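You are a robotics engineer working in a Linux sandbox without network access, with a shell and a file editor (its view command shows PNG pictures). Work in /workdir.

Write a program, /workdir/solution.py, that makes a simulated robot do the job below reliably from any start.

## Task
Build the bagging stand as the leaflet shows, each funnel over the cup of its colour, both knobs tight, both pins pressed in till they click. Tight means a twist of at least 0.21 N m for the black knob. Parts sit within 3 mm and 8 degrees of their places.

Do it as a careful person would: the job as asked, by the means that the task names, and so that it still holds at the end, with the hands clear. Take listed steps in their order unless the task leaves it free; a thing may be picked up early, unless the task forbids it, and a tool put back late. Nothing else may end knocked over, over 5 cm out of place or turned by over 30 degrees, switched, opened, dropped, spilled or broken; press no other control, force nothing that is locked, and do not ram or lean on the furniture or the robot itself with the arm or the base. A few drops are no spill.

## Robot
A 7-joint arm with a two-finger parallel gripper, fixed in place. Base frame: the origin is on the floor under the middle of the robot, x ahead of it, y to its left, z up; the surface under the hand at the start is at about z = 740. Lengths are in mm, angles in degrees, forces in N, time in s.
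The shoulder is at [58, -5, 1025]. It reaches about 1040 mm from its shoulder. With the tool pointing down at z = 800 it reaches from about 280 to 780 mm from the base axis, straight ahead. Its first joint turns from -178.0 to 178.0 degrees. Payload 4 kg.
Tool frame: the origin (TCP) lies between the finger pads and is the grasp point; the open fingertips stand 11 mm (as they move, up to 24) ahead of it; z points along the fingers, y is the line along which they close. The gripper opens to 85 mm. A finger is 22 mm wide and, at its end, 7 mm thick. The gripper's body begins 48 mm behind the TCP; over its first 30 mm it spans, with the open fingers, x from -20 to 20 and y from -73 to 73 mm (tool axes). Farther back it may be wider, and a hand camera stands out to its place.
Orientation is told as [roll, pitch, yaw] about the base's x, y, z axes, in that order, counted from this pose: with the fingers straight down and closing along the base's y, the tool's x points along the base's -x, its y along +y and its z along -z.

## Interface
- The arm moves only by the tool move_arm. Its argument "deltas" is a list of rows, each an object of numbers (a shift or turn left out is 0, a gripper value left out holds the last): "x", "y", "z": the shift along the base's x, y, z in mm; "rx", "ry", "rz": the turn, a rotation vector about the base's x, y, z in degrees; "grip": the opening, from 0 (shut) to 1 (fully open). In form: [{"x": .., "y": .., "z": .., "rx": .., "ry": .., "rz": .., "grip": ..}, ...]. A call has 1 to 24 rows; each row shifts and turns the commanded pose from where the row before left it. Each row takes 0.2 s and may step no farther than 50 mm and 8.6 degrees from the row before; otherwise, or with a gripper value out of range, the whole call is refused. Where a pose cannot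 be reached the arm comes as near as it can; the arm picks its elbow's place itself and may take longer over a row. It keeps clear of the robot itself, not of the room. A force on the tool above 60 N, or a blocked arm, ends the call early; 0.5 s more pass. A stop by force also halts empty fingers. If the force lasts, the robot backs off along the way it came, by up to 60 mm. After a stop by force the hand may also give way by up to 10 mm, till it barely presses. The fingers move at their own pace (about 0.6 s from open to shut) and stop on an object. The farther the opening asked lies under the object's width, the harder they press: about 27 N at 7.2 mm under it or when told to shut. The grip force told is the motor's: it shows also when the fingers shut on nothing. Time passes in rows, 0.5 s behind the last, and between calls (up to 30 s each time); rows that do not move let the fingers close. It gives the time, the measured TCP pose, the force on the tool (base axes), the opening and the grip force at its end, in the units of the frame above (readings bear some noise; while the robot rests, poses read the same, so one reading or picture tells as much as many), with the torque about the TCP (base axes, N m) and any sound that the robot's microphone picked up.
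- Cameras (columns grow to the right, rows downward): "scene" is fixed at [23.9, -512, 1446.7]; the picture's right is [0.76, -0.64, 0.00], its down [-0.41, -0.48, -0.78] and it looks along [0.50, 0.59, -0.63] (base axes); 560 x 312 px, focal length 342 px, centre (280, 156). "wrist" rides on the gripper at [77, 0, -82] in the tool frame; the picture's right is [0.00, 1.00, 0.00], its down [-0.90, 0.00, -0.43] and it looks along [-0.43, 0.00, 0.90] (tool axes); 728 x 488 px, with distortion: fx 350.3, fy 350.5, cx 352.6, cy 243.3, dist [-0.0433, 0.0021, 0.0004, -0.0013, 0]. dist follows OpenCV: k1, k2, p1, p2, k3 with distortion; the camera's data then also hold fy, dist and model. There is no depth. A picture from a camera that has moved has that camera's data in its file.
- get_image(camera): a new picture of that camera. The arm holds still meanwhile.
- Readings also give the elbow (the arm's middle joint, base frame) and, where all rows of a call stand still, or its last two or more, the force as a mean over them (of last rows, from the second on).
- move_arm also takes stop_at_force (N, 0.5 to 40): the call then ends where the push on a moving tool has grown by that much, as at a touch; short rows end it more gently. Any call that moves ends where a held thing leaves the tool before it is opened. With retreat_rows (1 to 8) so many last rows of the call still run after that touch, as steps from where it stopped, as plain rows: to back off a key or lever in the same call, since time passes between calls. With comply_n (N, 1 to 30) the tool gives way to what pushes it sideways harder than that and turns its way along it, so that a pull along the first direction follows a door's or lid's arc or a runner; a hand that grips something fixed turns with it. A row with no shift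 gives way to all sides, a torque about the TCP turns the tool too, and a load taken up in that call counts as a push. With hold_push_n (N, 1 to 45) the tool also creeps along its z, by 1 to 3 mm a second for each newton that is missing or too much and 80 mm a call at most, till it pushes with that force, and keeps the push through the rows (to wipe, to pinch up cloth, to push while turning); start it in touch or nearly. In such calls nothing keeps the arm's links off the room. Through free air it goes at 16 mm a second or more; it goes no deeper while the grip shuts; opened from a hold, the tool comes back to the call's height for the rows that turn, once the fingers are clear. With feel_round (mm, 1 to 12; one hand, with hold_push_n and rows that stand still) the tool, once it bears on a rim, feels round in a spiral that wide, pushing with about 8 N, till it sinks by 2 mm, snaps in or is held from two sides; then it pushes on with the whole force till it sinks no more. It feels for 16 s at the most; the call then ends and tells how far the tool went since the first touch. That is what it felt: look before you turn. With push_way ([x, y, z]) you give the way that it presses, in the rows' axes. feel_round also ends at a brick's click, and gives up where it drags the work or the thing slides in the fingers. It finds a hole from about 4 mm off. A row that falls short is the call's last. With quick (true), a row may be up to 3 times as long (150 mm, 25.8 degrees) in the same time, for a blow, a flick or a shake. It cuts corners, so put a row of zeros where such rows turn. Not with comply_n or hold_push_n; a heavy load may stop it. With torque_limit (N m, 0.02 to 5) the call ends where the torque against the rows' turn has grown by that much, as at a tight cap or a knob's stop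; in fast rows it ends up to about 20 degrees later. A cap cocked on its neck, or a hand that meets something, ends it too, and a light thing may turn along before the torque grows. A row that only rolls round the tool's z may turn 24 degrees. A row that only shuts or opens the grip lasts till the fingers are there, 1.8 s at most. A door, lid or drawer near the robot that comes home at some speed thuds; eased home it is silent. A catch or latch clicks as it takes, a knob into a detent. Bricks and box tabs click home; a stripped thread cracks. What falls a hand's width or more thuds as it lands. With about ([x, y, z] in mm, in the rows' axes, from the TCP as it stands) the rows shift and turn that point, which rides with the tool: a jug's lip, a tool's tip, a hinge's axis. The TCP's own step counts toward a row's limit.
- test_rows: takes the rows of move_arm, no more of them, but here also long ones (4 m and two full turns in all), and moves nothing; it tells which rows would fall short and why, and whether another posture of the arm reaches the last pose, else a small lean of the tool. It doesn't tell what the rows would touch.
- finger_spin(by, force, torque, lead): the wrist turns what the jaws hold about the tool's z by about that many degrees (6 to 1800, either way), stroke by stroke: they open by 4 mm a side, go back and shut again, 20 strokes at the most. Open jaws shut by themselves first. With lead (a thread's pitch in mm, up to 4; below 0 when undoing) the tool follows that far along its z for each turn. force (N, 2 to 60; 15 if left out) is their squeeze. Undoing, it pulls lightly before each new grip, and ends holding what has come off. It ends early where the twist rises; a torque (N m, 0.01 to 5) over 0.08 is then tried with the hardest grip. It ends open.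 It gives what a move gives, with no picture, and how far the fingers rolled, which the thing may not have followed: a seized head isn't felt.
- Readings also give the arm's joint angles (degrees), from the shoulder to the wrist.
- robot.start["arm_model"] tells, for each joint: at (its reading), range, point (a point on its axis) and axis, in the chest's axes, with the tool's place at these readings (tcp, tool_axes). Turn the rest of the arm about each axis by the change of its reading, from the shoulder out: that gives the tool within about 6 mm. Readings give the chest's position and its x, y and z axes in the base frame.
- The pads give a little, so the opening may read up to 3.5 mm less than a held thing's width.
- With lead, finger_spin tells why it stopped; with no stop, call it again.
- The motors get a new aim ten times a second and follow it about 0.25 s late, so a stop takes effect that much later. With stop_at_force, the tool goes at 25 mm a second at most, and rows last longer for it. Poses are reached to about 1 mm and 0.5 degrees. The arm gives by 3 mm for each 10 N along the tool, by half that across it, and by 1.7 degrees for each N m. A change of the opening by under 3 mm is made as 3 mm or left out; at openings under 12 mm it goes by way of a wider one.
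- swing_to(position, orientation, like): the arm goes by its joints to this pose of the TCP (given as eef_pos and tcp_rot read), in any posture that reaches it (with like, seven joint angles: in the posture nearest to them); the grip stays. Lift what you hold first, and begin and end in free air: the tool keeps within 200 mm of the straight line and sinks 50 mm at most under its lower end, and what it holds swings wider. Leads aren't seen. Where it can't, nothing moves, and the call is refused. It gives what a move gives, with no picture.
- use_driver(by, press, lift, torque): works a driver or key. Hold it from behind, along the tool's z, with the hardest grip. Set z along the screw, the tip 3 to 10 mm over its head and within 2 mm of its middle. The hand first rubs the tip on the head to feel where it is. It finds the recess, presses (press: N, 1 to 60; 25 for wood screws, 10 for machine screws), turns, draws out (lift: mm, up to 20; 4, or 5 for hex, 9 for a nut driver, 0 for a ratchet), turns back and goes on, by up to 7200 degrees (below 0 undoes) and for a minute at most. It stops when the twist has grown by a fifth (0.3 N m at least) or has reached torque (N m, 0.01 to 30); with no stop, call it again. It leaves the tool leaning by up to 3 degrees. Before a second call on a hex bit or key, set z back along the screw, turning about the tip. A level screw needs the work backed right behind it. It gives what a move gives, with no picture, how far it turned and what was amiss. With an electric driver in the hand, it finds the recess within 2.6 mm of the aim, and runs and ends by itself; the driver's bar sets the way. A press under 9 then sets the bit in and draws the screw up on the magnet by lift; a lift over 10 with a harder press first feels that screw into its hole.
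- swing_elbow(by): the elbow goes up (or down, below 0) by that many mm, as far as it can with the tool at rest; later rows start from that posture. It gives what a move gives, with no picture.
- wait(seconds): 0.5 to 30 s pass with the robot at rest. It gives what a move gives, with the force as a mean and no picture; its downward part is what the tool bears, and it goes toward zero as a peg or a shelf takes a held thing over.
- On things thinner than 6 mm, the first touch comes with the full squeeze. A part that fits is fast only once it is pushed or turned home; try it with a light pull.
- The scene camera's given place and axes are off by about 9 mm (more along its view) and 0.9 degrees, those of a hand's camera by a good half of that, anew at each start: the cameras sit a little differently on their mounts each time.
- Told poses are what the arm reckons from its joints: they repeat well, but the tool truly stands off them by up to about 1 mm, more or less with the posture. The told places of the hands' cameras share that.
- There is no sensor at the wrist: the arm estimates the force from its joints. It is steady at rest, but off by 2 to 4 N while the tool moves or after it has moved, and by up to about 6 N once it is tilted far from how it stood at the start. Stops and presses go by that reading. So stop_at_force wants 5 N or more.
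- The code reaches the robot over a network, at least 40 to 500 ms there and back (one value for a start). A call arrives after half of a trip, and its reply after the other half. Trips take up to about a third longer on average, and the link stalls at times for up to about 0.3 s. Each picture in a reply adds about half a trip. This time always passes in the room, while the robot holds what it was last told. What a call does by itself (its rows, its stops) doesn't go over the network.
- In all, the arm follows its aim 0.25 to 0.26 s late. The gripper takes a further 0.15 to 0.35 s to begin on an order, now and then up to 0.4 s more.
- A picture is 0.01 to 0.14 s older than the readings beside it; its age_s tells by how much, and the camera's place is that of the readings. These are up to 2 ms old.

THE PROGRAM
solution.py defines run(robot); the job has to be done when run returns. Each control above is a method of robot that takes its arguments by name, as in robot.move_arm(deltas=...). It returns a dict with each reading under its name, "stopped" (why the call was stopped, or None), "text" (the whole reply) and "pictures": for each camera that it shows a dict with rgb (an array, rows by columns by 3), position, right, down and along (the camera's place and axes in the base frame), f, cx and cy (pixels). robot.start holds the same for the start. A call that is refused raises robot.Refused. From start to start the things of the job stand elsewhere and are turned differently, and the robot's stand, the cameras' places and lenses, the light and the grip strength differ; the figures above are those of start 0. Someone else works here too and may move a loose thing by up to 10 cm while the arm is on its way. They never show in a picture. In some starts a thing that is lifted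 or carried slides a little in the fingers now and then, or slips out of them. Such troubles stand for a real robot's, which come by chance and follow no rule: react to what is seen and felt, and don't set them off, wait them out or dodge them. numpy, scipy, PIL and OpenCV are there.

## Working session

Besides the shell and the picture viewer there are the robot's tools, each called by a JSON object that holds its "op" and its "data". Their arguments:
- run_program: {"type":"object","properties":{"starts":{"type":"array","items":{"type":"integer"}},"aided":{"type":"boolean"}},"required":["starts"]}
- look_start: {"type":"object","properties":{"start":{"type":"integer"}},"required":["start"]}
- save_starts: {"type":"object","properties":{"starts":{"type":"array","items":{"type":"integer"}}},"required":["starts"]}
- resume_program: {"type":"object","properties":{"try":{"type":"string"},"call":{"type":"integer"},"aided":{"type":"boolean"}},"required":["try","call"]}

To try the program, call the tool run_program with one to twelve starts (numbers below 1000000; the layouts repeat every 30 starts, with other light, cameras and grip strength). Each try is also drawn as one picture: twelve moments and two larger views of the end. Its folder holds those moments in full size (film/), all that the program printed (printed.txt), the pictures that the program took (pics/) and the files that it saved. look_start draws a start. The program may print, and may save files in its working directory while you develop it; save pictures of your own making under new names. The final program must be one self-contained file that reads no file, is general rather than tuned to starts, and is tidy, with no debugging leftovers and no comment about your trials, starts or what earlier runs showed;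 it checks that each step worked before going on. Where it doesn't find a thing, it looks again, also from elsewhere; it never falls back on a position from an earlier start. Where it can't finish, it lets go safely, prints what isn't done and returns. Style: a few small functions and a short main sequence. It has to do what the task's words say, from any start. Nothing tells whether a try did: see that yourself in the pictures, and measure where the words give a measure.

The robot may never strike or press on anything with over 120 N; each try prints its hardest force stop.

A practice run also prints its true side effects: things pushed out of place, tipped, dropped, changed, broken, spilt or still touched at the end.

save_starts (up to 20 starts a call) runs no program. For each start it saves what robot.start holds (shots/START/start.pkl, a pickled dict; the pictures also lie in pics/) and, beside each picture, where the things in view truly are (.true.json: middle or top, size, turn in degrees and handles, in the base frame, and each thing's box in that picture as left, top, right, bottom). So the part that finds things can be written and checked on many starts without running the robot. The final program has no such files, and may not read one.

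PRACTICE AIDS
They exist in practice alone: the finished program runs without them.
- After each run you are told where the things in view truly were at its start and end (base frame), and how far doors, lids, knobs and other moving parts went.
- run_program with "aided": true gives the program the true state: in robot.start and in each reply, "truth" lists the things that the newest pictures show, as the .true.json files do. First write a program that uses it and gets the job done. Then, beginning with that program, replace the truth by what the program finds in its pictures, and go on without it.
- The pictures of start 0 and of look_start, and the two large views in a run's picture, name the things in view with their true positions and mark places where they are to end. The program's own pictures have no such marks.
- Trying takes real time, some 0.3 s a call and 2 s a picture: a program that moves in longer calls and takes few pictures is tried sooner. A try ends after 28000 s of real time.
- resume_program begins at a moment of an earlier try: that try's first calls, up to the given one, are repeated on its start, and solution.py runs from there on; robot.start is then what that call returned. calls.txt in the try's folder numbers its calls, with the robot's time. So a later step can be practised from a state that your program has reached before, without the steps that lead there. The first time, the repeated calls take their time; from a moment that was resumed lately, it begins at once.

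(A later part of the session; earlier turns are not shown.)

```bash
cd /workdir && cat dev/src/30_fit.py
```

```text
# ---------------------------------------------------------------- fitting shapes to pictures

class View:
    """A picture of the hand camera, with the pose of the hand that took it."""

    def __init__(self, picture, tool, width, mount, correction):
        self.picture, self.rgb, self.tool, self.mount = picture, picture["rgb"], tool, mount
        self.smooth = cv2.GaussianBlur(self.rgb.astype(np.float32), (0, 0), 0.6)
        self.lens = picture.get("dist", np.zeros(5))
        self.hand = [part.moved(self.tool) for part in hand(round(width)) if part.place[2] > -65]
        self.correct(correction)

    def correct(self, correction):
        """Takes in how the camera differs from its data: shift, turn, focal length (per cent) and centre."""
        picture = self.picture
        self.camera = self.tool @ self.mount @ nudge(correction[:6])
        self.focal = np.array([picture["f"], picture.get("fy", picture["f"])]) * (1 + correction[6] / 100)
        self.centre = np.array([picture["cx"], picture["cy"]]) + correction[7:]

    @property
    def eye(self):
        return self.camera[:3, 3]

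    def project(self, points):
        """The pixels of points of the base frame; those out of the lens's field go far off."""
        seen = (points - self.eye) @ self.camera[:3, :3]
        depth = np.maximum(seen[..., 2], 1)
        x, y = np.clip(seen[..., 0] / depth, -1.7, 1.7), np.clip(seen[..., 1] / depth, -1.7, 1.7)
        k1, k2, p1, p2 = self.lens[:4]
        r2 = x * x + y * y
        gain = 1 + k1 * r2 + k2 * r2 * r2 + 2 * (p1 * y + p2 * x)
        return np.stack([x * gain + p2 * r2, y * gain + p1 * r2], -1) * self.focal + self.centre

    def frames(self, pixels, margin=3):
        return ((pixels > margin) & (pixels < np.array(self.rgb.shape[1::-1]) - 1 - margin)).all(-1)


def camera_pose(picture):
    axes = np.c_[picture["right"], picture["down"], picture["along"]]
    return pose(picture["position"], Rotation.from_matrix(axes).as_matrix())


def sample(image, pixels):
    return cv2.remap(image, pixels.astype(np.float32), None, cv2.INTER_LINEAR)


def visible_edges(view, things, others):
    """The edge points of the things that nothing hides, with their tangents."""
    edges = np.vstack([apply_to_edges(thing.pose, thing.shape.edges(thing.local(view.eye))) for thing in things])
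    edges = edges[view.frames(view.project(edges[:, :3]))]
    if len(edges):
        sights = unit(edges[:, :3] - view.eye)
        for thing in [*things, *others, *view.hand]:
            way, size = thing.place - view.eye, norm(thing.shape.half)
            if len(edges) and (sights @ way).max() ** 2 > way @ way - size ** 2:
                shown = ~thing.hides(edges[:, :3], view.eye)
                edges, sights = edges[shown], sights[shown]
    return edges


def match_edges(view, edges, reach):
    """For each edge point: the way across the edge, the pixels to the picture's edge, and its clarity."""
    pixels = view.project(edges[:, :3])
    along = unit(view.project(edges[:, :3] + 0.05 * edges[:, 3:]) - pixels)
    across = along[:, ::-1] * [-1, 1]
    steps = np.arange(-reach - 1, reach + 1.1, 0.5)
    lines = pixels[:, None] + steps[:, None] * across[:, None]
    colours = sum(sample(view.smooth, lines + side * along[:, None]) for side in (-1, 0, 1)) / 3
    slope = norm(colours[:, 2:] - colours[:, :-2], axis=2)
    before, peak, after = slope[:, :-2], slope[:, 1:-1], slope[:, 2:]
    contrast = peak / (colours[:, 2:-2].mean(2) + 40)
    merit = ((peak >= before) & (peak > after)) * np.sqrt(contrast) * np.exp(-(steps[2:-2] / reach) ** 2)
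    best = np.arange(len(edges)), merit.argmax(1)
    offset = steps[2:-2][best[1]] + 0.25 * (before - after)[best] / np.minimum((before + after - 2 * peak)[best], -1e-6)
    clarity = np.clip((contrast[best] - 0.02) / 0.05, 0, 1) * (merit[best] > 0)
    return across, np.clip(offset, -reach - 1, reach + 1), clarity


def twist_rows(points, gradients, frame):
    """How much small shifts and turns of a frame move its points along the gradients."""
    points, gradients = (points - frame[:3, 3]) @ frame[:3, :3], gradients @ frame[:3, :3]
    return np.c_[gradients, np.radians(np.cross(points, gradients))]


def edge_equations(view, edges, reach, frame):
    """Rows for a move of the frame (six) and a correction of the camera (nine), then the offset to meet and its weight."""
    across, offset, clarity = match_edges(view, edges, reach)
    seen = (edges[:, :3] - view.eye) @ view.camera[:3, :3]
    sideways = across * view.focal / seen[:, 2:]
    outward = (sideways * seen[:, :2]).sum(1)
    gradients = np.c_[sideways, -outward / seen[:, 2]] @ view.camera[:3, :3].T
    return np.c_[twist_rows(edges[:, :3], gradients, frame), -twist_rows(edges[:, :3], gradients, view.camera),
                 outward / 100, across, offset, clarity]


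def robust_step(rows, offsets, clarity, reach, spread, strayed):
    """Least squares that heeds no outliers, with a pull back to where the fit began."""
    pull, step = 0.5 / np.square(spread), np.zeros(len(spread))
    for _ in range(4):
        weighted = rows.T * clarity / (1 + ((offsets - rows @ step) / (0.3 * reach)) ** 2)
        step = np.linalg.solve(weighted @ rows + np.diag(pull), weighted @ offsets - pull * strayed)
    return step


def fit(views, things, frame, spread, reaches, others=()):
    """Moves the frame that carries the things till their edges meet the pictures'. Gives it and a score (0 to 1)."""
    strayed, score = np.zeros(6), 0.0
    for reach in reaches:
        placed = [thing.moved(frame) for thing in things]
        seen = [(view, visible_edges(view, placed, others)) for view in views]
        rows = [edge_equations(view, edges, reach, frame) for view, edges in seen if len(edges)]
        if sum(map(len, rows)) < 8:
            return frame, 0.0
        rows = np.vstack(rows)
        step = robust_step(rows[:, :6], rows[:, -2], rows[:, -1], reach, spread, strayed)
        frame, strayed = frame @ nudge(step), strayed + step
        score = np.mean(rows[:, -1] * np.exp(-0.5 * (rows[:, -2] - rows[:, :6] @ step) ** 2 / 0.7 ** 2))
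    return frame, score


def refit(thing, views, others, spread=(5, 5, 5, 15, 15, 15), reaches=(5, 4, 3, 2, 2)):
    found, score = fit(views, [replace(thing, pose=np.eye(4))], thing.pose, spread, reaches, others)
    return replace(thing, pose=found, score=score)


def shift_by_fingers(views):
    """The camera's shift that lays the open fingers' edges on the mean of the views, where all else is blurred."""
    view, mean = views[0], np.mean([view.smooth.mean(2) for view in views], 0)
    strength = cv2.GaussianBlur(np.sqrt(np.hypot(*np.gradient(np.log(mean + 20)))), (0, 0), 1)
    steps = np.arange(-15, 15.1, 0.5)
    shifts = np.stack(np.meshgrid(steps, steps, 2 * steps[::2]), -1).reshape(len(steps), -1, 3)
    points = apply(view.tool, FINGER_EDGES[::3, :3])
    scores = [sample(strength, view.project(points - (row @ view.camera[:3, :3].T)[:, None])).sum(1) for row in shifts]
    return shifts.reshape(-1, 3)[np.argmax(scores)]


def calibrate(views, board):
    """Fits the board's pose and the camera's correction together, on the board's edges and the fingers'."""
    spread = [30, 30, 1.5, 0.001, 0.001, 5] + [5, 5, 5, 0.5, 0.5, 0.5, 1, 3, 3]
    strayed = np.r_[np.zeros(6), shift_by_fingers(views), np.zeros(6)]
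    for reach in (14, 10, 8, 6, 4, 3, 2, 2, 2):
        rows, placed = [], [thing.moved(board) for thing in STAND + FITTINGS]
        for view in views:
            view.correct(strayed[6:])
            edges, fingers = visible_edges(view, placed, []), apply_to_edges(view.tool, FINGER_EDGES)
            rows += [edge_equations(view, edges, reach, board)] if len(edges) else []
            rows += [edge_equations(view, fingers, 3, board) * (np.arange(17) >= 6)]
        rows = np.vstack(rows)
        step = robust_step(rows[:, :-2], rows[:, -2], rows[:, -1], reach, spread, strayed)
        board, strayed = board @ nudge(step[:6]), strayed + step
    sc = rows[:, -1] * np.exp(-rows[:, -2] ** 2); log("cal scores", sc[rows[:, 0] != 0].mean(), sc[rows[:, 0] == 0].mean())  # dbg
    return board, strayed[6:]
```

```bash
cd /workdir && cat dev/src/40_find.py
```

```text
# ---------------------------------------------------------------- finding things

def neutral_colours(view):
    """The picture as hue, saturation and brightness, with its grey surfaces made neutral and 1 bright."""
    pixels = view.smooth[::4, ::4].reshape(-1, 3)
    grey = pixels[(pixels.min(1) > 0.68 * pixels.max(1)) & (pixels.min(1) > 80)]
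    return cv2.cvtColor(view.smooth / np.median(np.r_[grey, [[160] * 3]], 0).astype(np.float32), cv2.COLOR_RGB2HSV)


def disc(radius, inner=0):
    radii = np.hypot(*np.mgrid[-int(radius):int(radius) + 1, -int(radius):int(radius) + 1])
    return ((radii >= inner) & (radii <= radius)).astype(np.uint8)


def washer_mask(saturation, brightness, scale):
    """A white washer may look like the table; what marks it is a dark spot in a pale ring (scale: pixels per mm)."""
    shade, face = cv2.GaussianBlur(np.log(brightness + 0.1), (0, 0), scale), disc(8.2 * scale, 6.8 * scale)
    around = cv2.erode(shade, face)
    spots = (around - shade) * (around > -0.75) * (cv2.filter2D(saturation, -1, face / face.sum()) < 0.22)
    middles = (spots == cv2.dilate(spots, disc(16 * scale))) * np.clip((spots - 0.04) / 0.12, 0, 1)
    return cv2.dilate(middles, disc(11 * scale))


@lru_cache(maxsize=24)
def colour_masks(view):
    hue, saturation, brightness = np.moveaxis(neutral_colours(view), 2, 0)

    def tinted(middle, spread, least):
        return (abs(wrap(hue - middle)) < spread) & (saturation > least)

    fingers = np.zeros(hue.shape, np.uint8)
    for part in view.hand:
        cv2.fillConvexPoly(fingers, cv2.convexHull(view.project(part.corners).astype(np.int32)), 1)
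    glare = view.smooth[..., :2].min(2) > 246
    yellow = ndimage.binary_dilation(tinted(50, 14, 0.48), iterations=12, mask=glare & tinted(60, 25, 0.14))
    masks = dict(red=tinted(-4, 19, 0.48), yellow=yellow, blue=tinted(228, 24, 0.28), green=tinted(138, 40, 0.2),
                 wood=tinted(28, 12, 0.17), glare=glare,
                 black=np.clip((0.62 - brightness) / 0.2, 0, 1) * (saturation < 0.35),
                 white=washer_mask(saturation, brightness, view.focal[0] / (view.eye[2] - TABLE_Z - BOARD_TOP)))
    free = 1 - cv2.dilate(fingers, np.ones((11, 11)))
    return {colour: (255.0 * mask * free).astype(np.uint8) for colour, mask in dict(masks, free=1).items()}


def colour_at(view, colour, points):
    """Whether the picture shows the colour at these points of the base frame."""
    pixels = view.project(points).astype(np.float32)
    flat = np.pad(pixels.reshape(-1, 2), ((0, -(pixels.size // 2) % 1024), (0, 0))).reshape(-1, 1024, 2)
    return sample(colour_masks(view)[colour], flat).ravel()[:pixels.size // 2].reshape(pixels.shape[:-1]) / 255


def find_board(views):
    """Matches the outline of the board's bare wood with the views. Gives its pose and how well it matches."""
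    cell = 5
    x, y = np.meshgrid(np.arange(-300, 1200, cell), np.arange(-800, 1000, cell))
    ground = np.stack([x, y, np.full(x.shape, TABLE_Z + BOARD_TOP)], -1)
    votes = sum(2 * colour_at(view, "wood", ground) - colour_at(view, "free", ground) for view in views)
    around = np.stack([*np.meshgrid(*[np.arange(-450, 451, cell)] * 2), np.full((181, 181), 15)], -1)
    best = (0, None)
    for yaw in range(0, 360, 3):
        points = around @ turn(yaw * Z)
        outside = BOARD.distance(points - 10 * Z)
        wood = (outside < 0) & (BASE.distance(points) > 0)
        pattern = (2.0 * wood - (outside < 35)).astype(np.float32)
        match = cv2.filter2D(np.clip(votes, -1, 1), -1, pattern, borderType=cv2.BORDER_CONSTANT) / abs(pattern).sum()
        if match.max() > best[0]:
            best = (match.max(), pose(ground.reshape(-1, 3)[match.argmax()] - BOARD_TOP * Z, turn(yaw * Z)))
    return best[1], best[0]


def slants(image):
    """An image's edges, all about equally strong, as vectors at twice the angle of their normals."""
    dx, dy = [cv2.Sobel(image, -1, *order, scale=1 / 8) for order in ((1, 0), (0, 1))]
    slant = np.dstack([(dx * dx - dy * dy).sum(2), 2 * (dx * dy).sum(2)])
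    return slant / (norm(slant, axis=2, keepdims=True) + 20)


def slants_along(tangents):
    x, y = tangents[:, 0], tangents[:, 1]
    return np.c_[y * y - x * x, -2 * x * y]


def slide_search(views, thing, frame, ranges):
    """Slides the frame that carries a thing over x, y and yaw ranges, to where its edges show best."""
    shifts = np.array([(x, y, 0) for x in ranges[0] for y in ranges[1]], float)
    scores = np.zeros((len(ranges[2]), len(shifts)))
    for view in views:
        edges = thing.shape.edges(thing.moved(frame).local(view.eye))
        edges = edges[np.linspace(0, len(edges) - 1, 150).astype(int)]
        slant = cv2.GaussianBlur(slants(view.smooth) * (colour_masks(view)["free"][..., None] > 0), (0, 0), 2)
        for row, yaw in zip(scores, ranges[2]):
            placed = frame @ pose(rotation=turn(yaw * Z)) @ thing.pose
            points = apply(placed, edges[:, :3])
            wanted = slants_along(unit(view.project(apply(placed, edges[:, :3] + edges[:, 3:])) - view.project(points)))
            row += (sample(slant, view.project(points + (shifts @ frame[:3, :3].T)[:, None])) * wanted).sum((1, 2))
    yaw, shift = np.unravel_index(scores.argmax(), scores.shape)
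    start = frame @ pose(shifts[shift], turn(ranges[2][yaw] * Z))
    return fit(views, [thing], start, (8, 8, 1, 0.1, 0.1, 4), (6, 4, 3, 2, 2))


def find_leaflet(views, board):
    ranges = np.arange(-120, 121, 4), np.arange(-50, 51, 3), np.arange(-12, 12.1, 1)
    return slide_search(views, LEAFLET, board @ pose((0, 215, 0)), ranges)


def read_colour_order(views, leaflet):
    """The funnels' colours from left to right in the leaflet's picture from above."""
    def shown(order):
        return sum(colour_at(view, colour, apply(leaflet, spot)).sum()
                   for view in views for colour, spot in zip(order, FUNNELS_ON_LEAFLET))
    return max(itertools.permutations(("blue", "yellow", "red")), key=shown)


@lru_cache(maxsize=None)
def attitudes(shape):
    """The ways in which a part may be turned as it lies about."""
    if isinstance(shape, Block):
        return [turn(yaw * Z) @ turn(pitch * Y) @ turn(roll * X)
                for yaw in range(0, 180, 12) for pitch in (0, -18, 18) for roll in (0, -25, 25, 90)]
    if shape is WASHER:
        return [np.eye(3)] + [turn(yaw * Z) @ turn(42 * Y) for yaw in range(0, 360, 45)]
    tilts = (0, 18, 36, 54, 72, 90) + (() if shape in (TUBE, PIN) else (110, 135, 180))
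    return [turn(yaw * Z) @ turn(tilt * Y) for tilt in tilts
            for yaw in np.linspace(0, 360, 1 + int(23 * np.sin(np.radians(tilt))), endpoint=False)]


def masking(colour):
    """What may show in place of this colour where a thing of it is."""
    return {"red", "yellow", "blue", "green", "glare" if colour == "yellow" else colour} - {colour}


class Space:
    """A grid of points in the board's frame; tells how well each agrees with a colour in the views."""
    CELL = 3

    def __init__(self, views, board, low, high, blockers, false_leads):
        self.views, self.board, self.low, self.high, self.blockers = views, board, low, high, blockers
        self.false_leads = false_leads
        axes = [np.arange(a, b, self.CELL, dtype=np.float32) for a, b in zip(low, high)]
        layers = np.stack(np.meshgrid(*axes, indexing="ij"), -1)
        self.points = np.array([apply(board, layer).astype(np.float32) for layer in layers])
        self.pixels = [np.array([view.project(layer.reshape(-1, 3)).round().astype(np.int16) for layer in self.points])
                       for view in views]

    def doubts(self, thing):
        """How often a find at that place has come to nothing."""
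        return sum(norm(thing.place - lead) < 15 for lead in self.false_leads)

    def merit(self, thing):
        return thing.score * 0.5 ** self.doubts(thing)

    @lru_cache(maxsize=1)
    def agreement(self, colour):
        hits = sum(cv2.remap(colour_masks(view)[colour], pixels, None, cv2.INTER_NEAREST) / np.float32(255)
                   for view, pixels in zip(self.views, self.pixels))
        hits = hits.reshape(self.points.shape[:3])
        likely = hits > 1
        points, seen = self.points[likely], 0.3
        for view in self.views if len(points) else ():
            hidden = np.any([thing.hides(points, view.eye) for thing in self.blockers], 0)
            hit = colour_at(view, colour, points)
            others = sum(colour_at(view, other, points) for other in masking(colour))
            hits[likely] -= hit * hidden
            seen = seen + np.maximum(colour_at(view, "free", points) - 0.7 * others, hit) * ~hidden
        hits[likely] /= seen
        return hits * likely

    def spots(self, shape, colour, known):
        """The cells where the middle of such a part may be: in that colour, near a support, and on no other part."""
        core = ndimage.uniform_filter(self.agreement(colour), max(3, int(1.2 * shape.half.min() / self.CELL) | 1))
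        cells = np.argwhere(core > 0.4)
        points = self.points[tuple(cells.T)]
        gaps = np.array([thing.distance(points) for thing in known])
        free = (gaps > 0.5 * shape.half.min()).all(0)
        free &= gaps[[thing.name != "leaflet" for thing in known]].min(0) < shape.half.max() + 6
        for thing in known:
            level = abs(thing.local(points * (1, 1, 0) + thing.place * Z))
            free &= (level > thing.shape.half + 0.7 * shape.half.min()).any(1) | (thing.colour != colour)
        return cells[free][np.argsort(-core[tuple(cells[free].T)])[:5000]]

    def guesses(self, shape, colour, known):
        """For each spot of that colour, the poses that keep most of the shape inside it."""
        cells = self.spots(shape, colour, known)
        skin = shape.rims[np.linspace(0, len(shape.rims) - 1, 70).astype(int), :3]
        skin = np.r_[skin * (1 - 1.5 / shape.half), skin[::3] * (0.8, 0.8, 0.3)]
        padded, turns = np.pad(self.agreement(colour), 16), attitudes(shape)
        strides = np.array(padded.strides) // padded.itemsize
        cover = np.array([padded.ravel()[((cells + 16) @ strides)[:, None]
                                         + np.round(skin @ way.T / self.CELL).astype(int) @ strides].mean(1)
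                          for way in turns])
        while cover.size and cover.max() > 0.3:
            apart = norm((cells - cells[cover.max(0).argmax()])[:, :2], axis=1) * self.CELL
            near = apart < 4 + 0.7 * shape.half.max()
            local, cells_near = cover[:, near], cells[near]
            ranked = sorted({0, *np.argsort(-local.max(1))[:8]})
            yield [pose(self.points[tuple(cells_near[local[k].argmax()])], self.board[:3, :3] @ turns[k]) for k in ranked]
            cover, cells = cover[:, ~near], cells[~near]


def unexplained(view, known):
    """A mask of the picture without the hand and without the edges of known things."""
    mask = colour_masks(view)["free"].copy()
    for thing in known:
        edges = apply_to_edges(thing.pose, thing.shape.edges(thing.local(view.eye)))
        edges = edges[view.frames(view.project(edges[:, :3]), -30) & ~thing.hides(edges[:, :3], view.eye)]
        ends = edges[:, None, :3] + edges[:, None, 3:] * [[-1], [1]] * max(2, thing.shape.half.max() / 24)
        cv2.polylines(mask, view.project(ends).round().astype(np.int32), False, 0, 5)
    return mask


def outline_guesses(space, shape, known):
    """For a part that its colour does not give away: the poses, with its axis level or flat, where its outline shows."""
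    flat, cell = (turn(90 * Y), 1.5) if isinstance(shape, Lathe) else (np.eye(3), 2.5)
    outline = apply_to_edges(pose(rotation=flat), shape.edges(1000 * flat[2]))
    middles = np.array([0, BOARD_TOP, BASE_TOP]) - outline[:, 2].min()
    outline, reach = outline[outline[:, 2] > -0.5], int(norm(shape.half) / cell) + 2
    grid = np.stack(np.meshgrid(*[np.arange(a, b, cell) for a, b in zip(space.low[:2], space.high[:2])], 0), -1)[:, :, 0]
    masks, found = [unexplained(view, known) for view in space.views], []
    for middle in middles:
        ground, slant, seen = apply(space.board, grid + (middle + np.percentile(outline[:, 2], 30)) * Z), 0, 0.7
        for view, mask in zip(space.views, masks):
            pixels = view.project(ground)
            slant = slant + slants(sample(view.smooth, pixels)) * (sample(mask, pixels) > 250)[..., None]
            seen = seen + (sample(colour_masks(view)["free"], pixels) > 250)[..., None]
        slant = cv2.GaussianBlur(slant / seen, (0, 0), 0.8)
        open_air = space.blockers[0].distance(apply(space.board, grid + middle * Z)) > shape.half.min()
        for yaw in np.arange(0, 360 if shape is PAD else 180, 200 / reach):
            edges, pattern = apply_to_edges(pose(rotation=turn(yaw * Z)), outline), np.zeros((2 * reach + 1,) * 2 + (2,))
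            np.add.at(pattern, tuple((edges[:, 1::-1] / cell + reach).round().astype(int).T), slants_along(edges[:, 3:]))
            match = sum(cv2.filter2D(slant[..., k], -1, pattern[..., k]) for k in (0, 1)) * open_air
            peaks = np.flatnonzero(match == cv2.dilate(match, np.ones((15, 15))))
            found += [(match.flat[k], space.board @ pose(grid.reshape(-1, 3)[k] + middle * Z, turn(yaw * Z) @ flat))
                      for k in peaks[np.argsort(-match.flat[peaks])[:8]]]
    poses = [guess for _, guess in sorted(found, key=lambda option: -option[0])]
    while poses:
        near = [norm((guess - poses[0])[:2, 3]) < 15 for guess in poses]
        yield list(itertools.compress(poses, near))[:4]
        poses = list(itertools.compress(poses, np.logical_not(near)))


def colour_share(thing, views, others):
    """How much of a thing shows in its colour."""
    points, hits, seen = apply(thing.pose, thing.shape.rims[:, :3] * (1 - 1.5 / thing.shape.half)), 0, 10
    for view in views:
        shown = ~np.any([other.hides(points, view.eye) for other in others], 0)
        masked = sum(colour_at(view, other, points) for other in masking(thing.colour))
        hit = colour_at(view, thing.colour, points)
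        hits += hit @ shown
        seen += np.maximum(colour_at(view, "free", points) - 0.7 * masked, hit) @ (0.4 + 0.6 * shown)
    return (hits / seen) ** (0.6 if thing.shape in (WASHER, TUBE) else 1)


def gap_under(thing, others):
    return min(other.distance(apply(thing.pose, thing.shape.rims[:, :3])).min() for other in others)


def evidence(thing, views, others):
    """How much of the pictures a fitted thing explains: edges that show count for it, the others against it."""
    likely = 0.8 if thing.pose[2, 2] < -0.5 and thing.shape is not KEEPER else 1
    return likely * (thing.score - 0.25) * sum(len(visible_edges(view, [thing], others)) for view in views)


def flipped(part):
    """The part in the other attitude that has much the same outline."""
    return replace(part, pose=part.pose @ pose(rotation=turn((90 if part.shape is KEEPER else 180) * X)))


def mouth_first(cup, views):
    """The cup with its z out of its mouth: the end that looks much darker inside than on its rim."""
    def hollowness(end):
        rings = apply(end.pose, [ring(radius, CUP.half[2], 24)[:, :3] for radius in (19.5, 15, 12, 8, 4)])
        facing = [view for view in views if angle_between(view.eye - rings[0].mean(0), end.pose[:3, 2]) < 70
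                  and colour_at(view, "free", rings).mean() > 0.8]
        shades = [np.log(sample(view.smooth, view.project(rings)).max(2) + 10) for view in facing]
        log("hollow", [round(float(np.median(s[0]) - np.percentile(s[1:], 20)), 2) for s in shades]) if 50 < tilt_of(end) < 130 and end.score > .5 and len(views) == 5 else 0  # dbg
        return sum(np.median(shade[0]) - np.percentile(shade[1:], 20) - 0.43 for shade in shades)

    return max((cup, flipped(cup)), key=hollowness)


def best_fit(part, guesses, views, others):
    """Fits the part from each guess, then tries the best one turned, slid along, flipped, higher and lower."""
    def best_of(starts, reaches):
        tries = [refit(replace(part, pose=start), views, others, reaches=reaches) for start in starts]
        return max(tries, key=lambda thing: evidence(thing, views, others))

    close = any(norm(view.eye - guesses[0][:3, 3]) < 280 for view in views)
    best = best_of(guesses, (9, 7, 5, 4, 3) if close else (5, 4, 3))
    if close and part.shape in (KNOB, WASHER) and best.score < 0.7:
        ways = [turn(yaw * Z) @ turn(tilt * Y) for tilt in (35, 80) for yaw in range(0, 360, 60)]
        best = best_of([best.pose] + [pose(best.place, way) for way in ways], (9, 7, 5, 4, 3))
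    if part.shape in (KEEPER, TUBE):
        length = np.eye(3)[part.shape.half.argmax()]
        best = best_of([best.pose @ pose(slide * length) for slide in (0, -7, 7, -14, 14)], (6, 4, 3))
    lifts = 0, 5, -5, -np.clip(gap_under(best, others), -12, 12)
    best = best_of([pose(lift * Z) @ end.pose for lift in lifts for end in (best, flipped(best))], (4, 3, 2, 2))
    return mouth_first(best, views) if part.shape is CUP else best


def standing_out(thing, views, others):
    """How sure it is that a thing's edges are its own: enough show, round no bare wood, and they end with it."""
    sure = min(sum(len(visible_edges(view, [thing], others)) for view in views) / 110, 1)
    if thing.shape is not PIN:
        inside = apply(thing.pose, thing.shape.rims[:, :3] * 0.8)
        sure *= 1 - sum(colour_at(view, "wood", inside).mean() for view in views) / max(len(views), 1)
    if isinstance(thing.shape, Lathe):
        along = thing.pose[:3, 2] if thing.shape is PIN else unit(np.cross(thing.pose[:3, 2], Z))
        beyond = [thing.moved(pose(end * thing.shape.half.max() * along)) for end in (-2, 2)]
        running_on = max(refit(copy, views, [], [0.3] * 6, [2]).score for copy in beyond)
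        sure *= np.clip(1.5 - 1.5 * running_on / (thing.score + 0.01), 0, 1)
    return sure


def best_spot(space, part, known, spots, likeness):
    """The best fit of a part among the first few spots, or None."""
    found = []
    for guesses in itertools.islice(spots, 10):
        spot = guesses[0][:3, 3]
        views = [view for view in space.views if colour_at(view, "free", spot[None])[0] > 0.5]
        others = [thing for thing in known if thing.distance(spot) < 90 + part.shape.half.max()]
        best = best_fit(part, guesses + [hint for hint in part.hints if norm(hint[:3, 3] - spot) < 25], views, others)
        gap = gap_under(best, [thing for thing in others if thing.name != "leaflet"])
        resting = np.exp(-(max(abs(gap) - (7 if part.shape is PAD else 4), 0) / 6) ** 2)
        found.append(replace(best, score=best.score * resting * likeness(best, views, others) * (len(views) > 1)))
        log("   spot", found[-1].score, best.score, apply(inv(space.board), best.place), tilt_of(best)) if VERBOSE else 0  # dbg
        if space.merit(found[-1]) > 0.62:
            break
    return max(found, key=space.merit, default=None)


def find_part(space, part, known):
    """The best match for a part among the spots with its colour or outline that no known thing takes up, or None."""
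    found = part.colour and best_spot(space, part, known, space.guesses(part.shape, part.colour, known), colour_share)
    if not part.colour or part.shape is WASHER and not (found and space.merit(found) > 0.42):
        spots = itertools.chain(([hint] for hint in part.hints), outline_guesses(space, part.shape, known))
        options = [found, best_spot(space, part, known, spots, standing_out)]
        found = max(filter(None, options), key=space.merit, default=None)
    return found
```

```bash
cd /workdir && cat dev/src/50_arm.py
```

```text
# ---------------------------------------------------------------- the arm

SHOULDER, UPPER_ARM, FOREARM, WRIST_TO_TCP = np.array([60, 0, 1025.0]), 420.8, 314.4, 309.5
JOINT_AXES, JOINT_LIMITS = [Z, Y, -Z, Y, -Z, Y, -Z], np.array([175, 126, 175, 145, 175, 117, 175])
NEAREST, FARTHEST = 255, 722
MAST = [box("mast", (-105, 145, 700), (-58, 192, 1500)), box("head", (-60, 70, 1490), (10, 280, 1560))]


class Trouble(Exception):
    """A step that did not work out."""


class Refusal(Trouble):
    """A call that the robot did not take."""


def tool_at(joints):
    frame = pose(SHOULDER)
    for axis, angle, length in zip(JOINT_AXES, joints, (0, UPPER_ARM, 0, FOREARM, 0, WRIST_TO_TCP, 0)):
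        frame = frame @ pose(rotation=turn(axis * angle)) @ pose(length * Z)
    return frame @ pose(rotation=turn(180 * Z))


def wrist_of(tool):
    return tool[:3, 3] - WRIST_TO_TCP * tool[:3, 2] - SHOULDER


def strain(joints):
    """How uncomfortable postures are: elbow out, wrist twisted, joints near their ends."""
    return (np.square(joints[..., 2::2] / (45, 70, 130)).sum(-1) / 2
            + np.square(np.maximum(25 + abs(joints) - JOINT_LIMITS, 0)).sum(-1) / 400)


def mast_room(joints, tool):
    """The room between the arm's links and the robot's own mast."""
    bearing, stoop = np.radians(joints[..., 0]), np.radians(joints[..., 1])
    elbow = UPPER_ARM * np.stack([np.sin(stoop) * np.cos(bearing), np.sin(stoop) * np.sin(bearing), np.cos(stoop)], -1)
    corners = np.broadcast_arrays(0 * X, elbow, wrist_of(tool), tool[:3, 3] - SHOULDER)
    points = SHOULDER + np.concatenate(np.linspace(corners[:-1], corners[1:], 7))
    return np.minimum(*[part.distance(points).min(0) for part in MAST]) - 45


def posture(tool):
    """The most comfortable joint angles for a tool pose, and their cost (inf: out of reach)."""
    wrist = wrist_of(tool)
    if not NEAREST - 1 < norm(wrist) < FARTHEST + 1:
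        return None, np.inf
    q4 = np.arccos((wrist @ wrist - UPPER_ARM ** 2 - FOREARM ** 2) / (2 * UPPER_ARM * FOREARM))
    q3 = np.radians(np.arange(-70, 71, 7))
    ahead, aside = FOREARM * np.sin(q4) * np.array([np.cos(q3), -np.sin(q3)])
    out = np.sqrt(np.maximum(wrist[:2] @ wrist[:2] - aside ** 2, 1))
    q2 = np.arctan2(out, wrist[2]) - np.arctan2(ahead, UPPER_ARM + FOREARM * np.cos(q4))
    q1 = np.arctan2(wrist[1], wrist[0]) - np.arctan2(aside, out)
    forearm = Rotation.from_euler("ZYZ", np.c_[q1, q2, -q3]).as_matrix() @ turn(np.degrees(q4) * Y)
    rest = forearm.transpose(0, 2, 1) @ tool[:3, :3] @ turn(180 * Z)
    joints = np.degrees(np.c_[q1, q2, q3, np.full(len(q3), q4), -np.arctan2(rest[:, 1, 2], rest[:, 0, 2]),
                              np.arccos(np.clip(rest[:, 2, 2], -1, 1)), -np.arctan2(rest[:, 2, 1], -rest[:, 2, 0])])
    joints = np.r_[joints, wrap(joints * (1, 1, 1, 1, 1, -1, 1) + (0, 0, 0, 0, 180, 0, 180))]
    room = mast_room(joints, tool) if wrist[0] < 200 else 50
    costs = strain(joints) + max(norm(wrist) - 690, 0) / 30 + np.maximum(45 - room, 0) / 20
    costs[(abs(joints) > JOINT_LIMITS - 3).any(1) | np.tile(out < 50, 2) | (room < 5)] = np.inf
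    return joints[costs.argmin()], costs.min()


def within_reach(tool):
    """The pose, shifted towards or away from the robot as far as needed to be reached."""
    wrist = wrist_of(tool)
    out = np.sqrt(max(np.clip(norm(wrist), NEAREST, FARTHEST) ** 2 - wrist[2] ** 2, 0))
    return pose(unit(wrist * (1, 1, 0)) * (out - norm(wrist[:2]))) @ tool


def between(start, goal):
    """Poses along the straight way to the goal; the hand's camera never swings round by the robot's side."""
    def split(tool):
        lean = turn_onto(-Z, tool[:3, 2])
        bearing, facing = [np.degrees(np.arctan2(way[1], way[0])) for way in (tool[:3, 3], lean.T @ tool[:3, 0])]
        return np.r_[tool[:3, 3], turn_of(lean), bearing + wrap(facing - bearing)]

    a, b = split(start), split(goal)
    b[6] = a[6] + wrap(b[6] - a[6]) if abs(wrap(b[6] - a[6])) < 25 else b[6]
    count = int(max(norm((b - a)[:3]) / 40, (norm((b - a)[3:6]) + abs(b - a)[6]) / 8)) + 1
    return [pose(v[:3], turn(v[3:6]) @ turn((v[6] + 180) * Z) @ TOOL_DOWN) for v in np.linspace(a, b, count + 1)[1:]]


def difference(a, b):
    """How far apart two poses are, in mm and in degrees."""
    return norm(a[:3, 3] - b[:3, 3]), norm(turn_of(a[:3, :3] @ b[:3, :3].T))


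class Arm:
    """The robot's controls in terms of tool poses."""

    def __init__(self, robot):
        self.robot, self.correction, self.heard = robot, np.zeros(9), ""
        self.held, self.span = None, 0      # the part in the fingers (in the tool's frame) and its width between them
        self.read(robot.start)
        self.aim = self.tool
        self.mount = inv(self.tool) @ camera_pose(robot.start["pictures"]["wrist"])

    def read(self, reply):
        self.tool = pose(reply["eef_pos"], Rotation.from_euler("xyz", reply["tcp_rot"], True).as_matrix() @ TOOL_DOWN)
        self.width, self.joints = reply["grip_width"], np.array(reply["joint angles"])
        self.force, self.stopped, self.text = np.array(reply["wrist_force"]), reply.get("stopped"), reply.get("text", "")
        self.heard += str(reply.get("heard") or "")
        self.calls = getattr(self, "calls", -1) + 1; self.reply = reply  # dbg
        log(f"#{self.calls}", self.tool[:3, 3].round(1), self.joints.round(), self.force, self.width, f"t={reply['time_s']:.0f}/{time.time() - T0:.0f}", (self.stopped or "")[:60], reply.get("heard", ""))  # dbg

    def command(self, control, **arguments):
        try:
            self.read(getattr(self.robot, control)(**arguments))
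        except self.robot.Refused as refusal:
            log("REFUSED", control, arguments.get("like"))  # dbg
            raise Refusal(f"{control} was refused: {refusal}") from None
        self.aim = self.tool

    def follow(self, poses, width=None, **options):
        """Moves through the poses, a row each. Tells whether nothing stopped it."""
        for first in range(0, len(poses), 24):
            chain = [self.aim, *poses[first:first + 24]]
            steps = [np.r_[b[:3, 3] - a[:3, 3], turn_of(b[:3, :3] @ a[:3, :3].T)] for a, b in zip(chain, chain[1:])]
            rows = [dict(zip(("x", "y", "z", "rx", "ry", "rz"), step.tolist())) for step in steps]
            grip = {} if width is None else {"grip": float(np.clip(width / 85, 0, 1))}
            self.command("move_arm", deltas=[{**row, **grip} for row in rows], **options)
            if self.stopped or max(difference(self.tool, chain[-1])) > 6:
                return False
            self.aim = chain[-1]
        return True

    def go(self, goal, **options):
        return self.follow(between(self.aim, goal), **options)

    def trim(self, goal):
        """Moves to the goal in free air, and once more if the measured pose falls short of it."""
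        self.go(goal)
        shift, angle = difference(self.tool, goal)
        if 1.2 < shift < 10 or 0.5 < angle < 5:
            self.aim = self.tool
            self.go(goal)

    def roll_to(self, goal):
        """Goes to a nearby pose that differs mostly by a roll, in the long rows that rolling allows."""
        way = between(self.aim, goal)
        rolls = [turn_of(b[:3, :3] @ a[:3, :3].T)[2] for a, b in zip([self.aim, *way], way)]
        steps = np.linspace(-sum(rolls), 0, 2 + int(abs(sum(rolls)) / 24))
        self.go(goal @ pose(rotation=turn(-steps[0] * Z)))
        self.follow([goal @ pose(rotation=turn(-step * Z)) for step in steps[1:]])

    def grip(self, width):
        self.follow([self.aim], width)

    def swing(self, joints):
        """Goes straight by the joints, in legs so short that the tool hardly bows off a straight line."""
        for count in range(1, 9):
            stops = np.linspace(self.joints, joints, 2 * count + 1)
            places = np.array([tool_at(stop)[:3, 3] for stop in stops])
            bows = places[1::2] - (places[:-1:2] + places[2::2]) / 2
            if norm(bows, axis=1).max() < 100 and bows[:, 2].min() > -20:
                break
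        for stop in stops[2::2]:
            angles = Rotation.from_matrix(tool_at(stop)[:3, :3] @ TOOL_DOWN).as_euler("xyz", True)
            self.command("swing_to", position=tool_at(stop)[:3, 3].tolist(), orientation=angles.tolist(), like=stop.tolist())
            log("swung", self.joints - stop)  # dbg

    def strained(self, bearable):
        """Whether the joints have drifted into a posture that much less comfortable than needed."""
        best, _ = posture(self.tool)
        return best is not None and strain(self.joints) > strain(best) + bearable

    def flips_for(self, goal):
        """Whether the wrist has to bend over to its other side for the goal, which rows do badly."""
        best, _ = posture(goal)
        return best is not None and best[5] * self.joints[5] < 0 and abs(best[5] - self.joints[5]) > 50

    def look(self):
        reply = self.robot.get_image(camera="wrist")
        self.calls += 1; self.truth = reply.get("truth"); log(f"#{self.calls} look"); SHOTS[self.calls] = self.tool, self.width  # dbg
        return View(reply["pictures"]["wrist"], self.tool, self.width, self.mount, self.correction)

    def looking(self, eye, target, top):
        """The tool pose that puts the camera at the eye, facing the target, with the picture's top that way."""
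        along = unit(target - eye)
        right = unit(np.cross(along, top))
        return within_reach(pose(eye, np.c_[right, np.cross(along, right), along]) @ inv(self.mount))


# ---------------------------------------------------------------- keeping clear

def skin_of(thing, spacing):
    """Points all over the outside of a thing."""
    half = thing.shape.half
    if isinstance(thing.shape, Block):
        grid = np.array(list(itertools.product(*[np.linspace(-h, h, 2 + int(2 * h / spacing)) for h in half])))
        return apply(thing.pose, grid[np.isclose(abs(grid), half).any(1)])
    corners = thing.shape.section
    outline = np.vstack([np.linspace(a, b, 1 + int(norm(b - a) / spacing), endpoint=False)
                         for a, b in zip(corners, np.roll(corners, -1, 0))])
    return apply(thing.pose, np.vstack([ring(r, z, 6 + int(6.3 * r / spacing))[:, :3] for r, z in outline if r > 0]))


@lru_cache(maxsize=None)
def hand_skin(width):
    """Points on the hand, each with the berth it needs: little at the fingertips, more farther back."""
    points = np.vstack([skin_of(part, 5 if part.place[2] > -20 else 9 if part.place[2] > -110 else 15)
                        for part in hand(width)])
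    return np.c_[points, np.interp(fingertip(width) - points[:, 2], (0, 15, 110, 250), (0.7, 1.5, 4, 12))]


def room_for(tool, skin, obstacles, enough=30):
    """The least room to spare between the skin's points, carried by the tool, and the obstacles."""
    points, room = apply(tool, skin[:, :3]), enough
    low, high = points.min(0) - enough, points.max(0) + enough
    for thing in obstacles:
        least, most = thing.bounds
        if (least < high).all() and (most > low).all():
            near = ((points > least - room - 12) & (points < most + room + 12)).all(1)
            room = np.min(thing.distance(points[near]) - skin[near, 3], initial=room)
            if room < 0:
                break
    return room


def clear_way(start, goal, skin, obstacles):
    """The lowest way up, across and down that keeps a good berth; a long way also clears things not known of."""
    rooms = [min(room_for(end, skin, obstacles), 3) - 1 for end in (start, goal)]
    stray = [box("stray", (-2000, -2000, 0), (2000, 2000, TABLE_Z + 70))] if difference(start, goal)[0] > 60 else []
    for height in min(start[2, 3], goal[2, 3]) + np.arange(0, 320 + abs(start - goal)[2, 3], 25):
        over_start, over_goal = [pose(max(height - end[2, 3], 0) * Z) @ end for end in (start, goal)]
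        legs = [between(over_start, over_goal), between(start, over_start), between(over_goal, goal)]
        across, up, down = [[within_reach(tool) for tool in leg] for leg in legs]
        checks = (across[::-1], obstacles + stray, 14), (up, obstacles, rooms[0]), (down, obstacles, rooms[1])
        if all(room_for(tool, skin, things) >= least for leg, things, least in checks for tool in leg):
            way = [start, *up, *across, *down]
            return [tool for a, b in zip(way, way[1:]) if max(difference(a, b)) > 1e-3
                    for tool in (between(a, b) if difference(a, b)[0] > 48 else [b])]
    raise Trouble("no clear way")


def straighten(arm, goal, skin, obstacles):
    """Swings, clear of everything, into the comfortable posture for a pose over the goal."""
    def aloft(tool):
        poses = [within_reach(pose(rise * Z) @ tool) for rise in range(0, 260, 20)]
        poses = [lifted for lifted in poses if np.isfinite(posture(lifted)[1])] or poses[:1]
        return max(poses, key=lambda lifted: room_for(lifted, skin, obstacles, 70) + min(lifted[2, 3], TABLE_Z + 180))

    def room_at(joints):
        return min(room_for(tool_at(joints), skin, obstacles, 50), 20 + mast_room(joints, tool_at(joints)))

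    arm.follow(clear_way(arm.aim, aloft(arm.tool), skin, obstacles))
    start, end = arm.joints, posture(aloft(goal))[0]
    if end is None:
        return
    least = min(room_at(start), room_at(end)) - 5
    for lift, away in sorted(itertools.product(range(0, 60, 8), (0, 25, 50)), key=sum):
        detour = np.linspace(start, end, 9)[[1, 7]] - (away, lift, 0, 0, 0, 0, 0)
        stops = [start, *detour, end] if lift or away else [start, end]
        sweep = np.vstack([np.linspace(a, b, 2 + int(abs(b - a).max() / 5)) for a, b in zip(stops, stops[1:])])
        if all(room_at(joints) >= least for joints in sweep):
            log("straighten", start.round(), end.round(), lift, away, least)  # dbg
            with suppress(Refusal):
                for stop in stops[1:]:
                    arm.swing(stop)
            return


def travel(arm, goal, obstacles, width=None, bearable=1.3):
    """Takes the hand, and what it holds, to the goal without touching anything, and into a fair posture."""
    skin = hand_skin(round(max(arm.width, width or 0)))
    if arm.held:
        skin = np.r_[skin, np.pad(skin_of(arm.held, 8), ((0, 0), (0, 1)))]
    for attempt in range(3):
        if attempt or arm.flips_for(goal):
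            straighten(arm, goal, skin, obstacles)
        arrived = arm.follow(clear_way(arm.aim, goal, skin, obstacles), width)
        if arm.stopped:
            raise Trouble(f"stopped on the way: {arm.stopped}")
        if arrived and (attempt or not arm.strained(bearable)):
            return
    raise Trouble("could not reach a pose")
```

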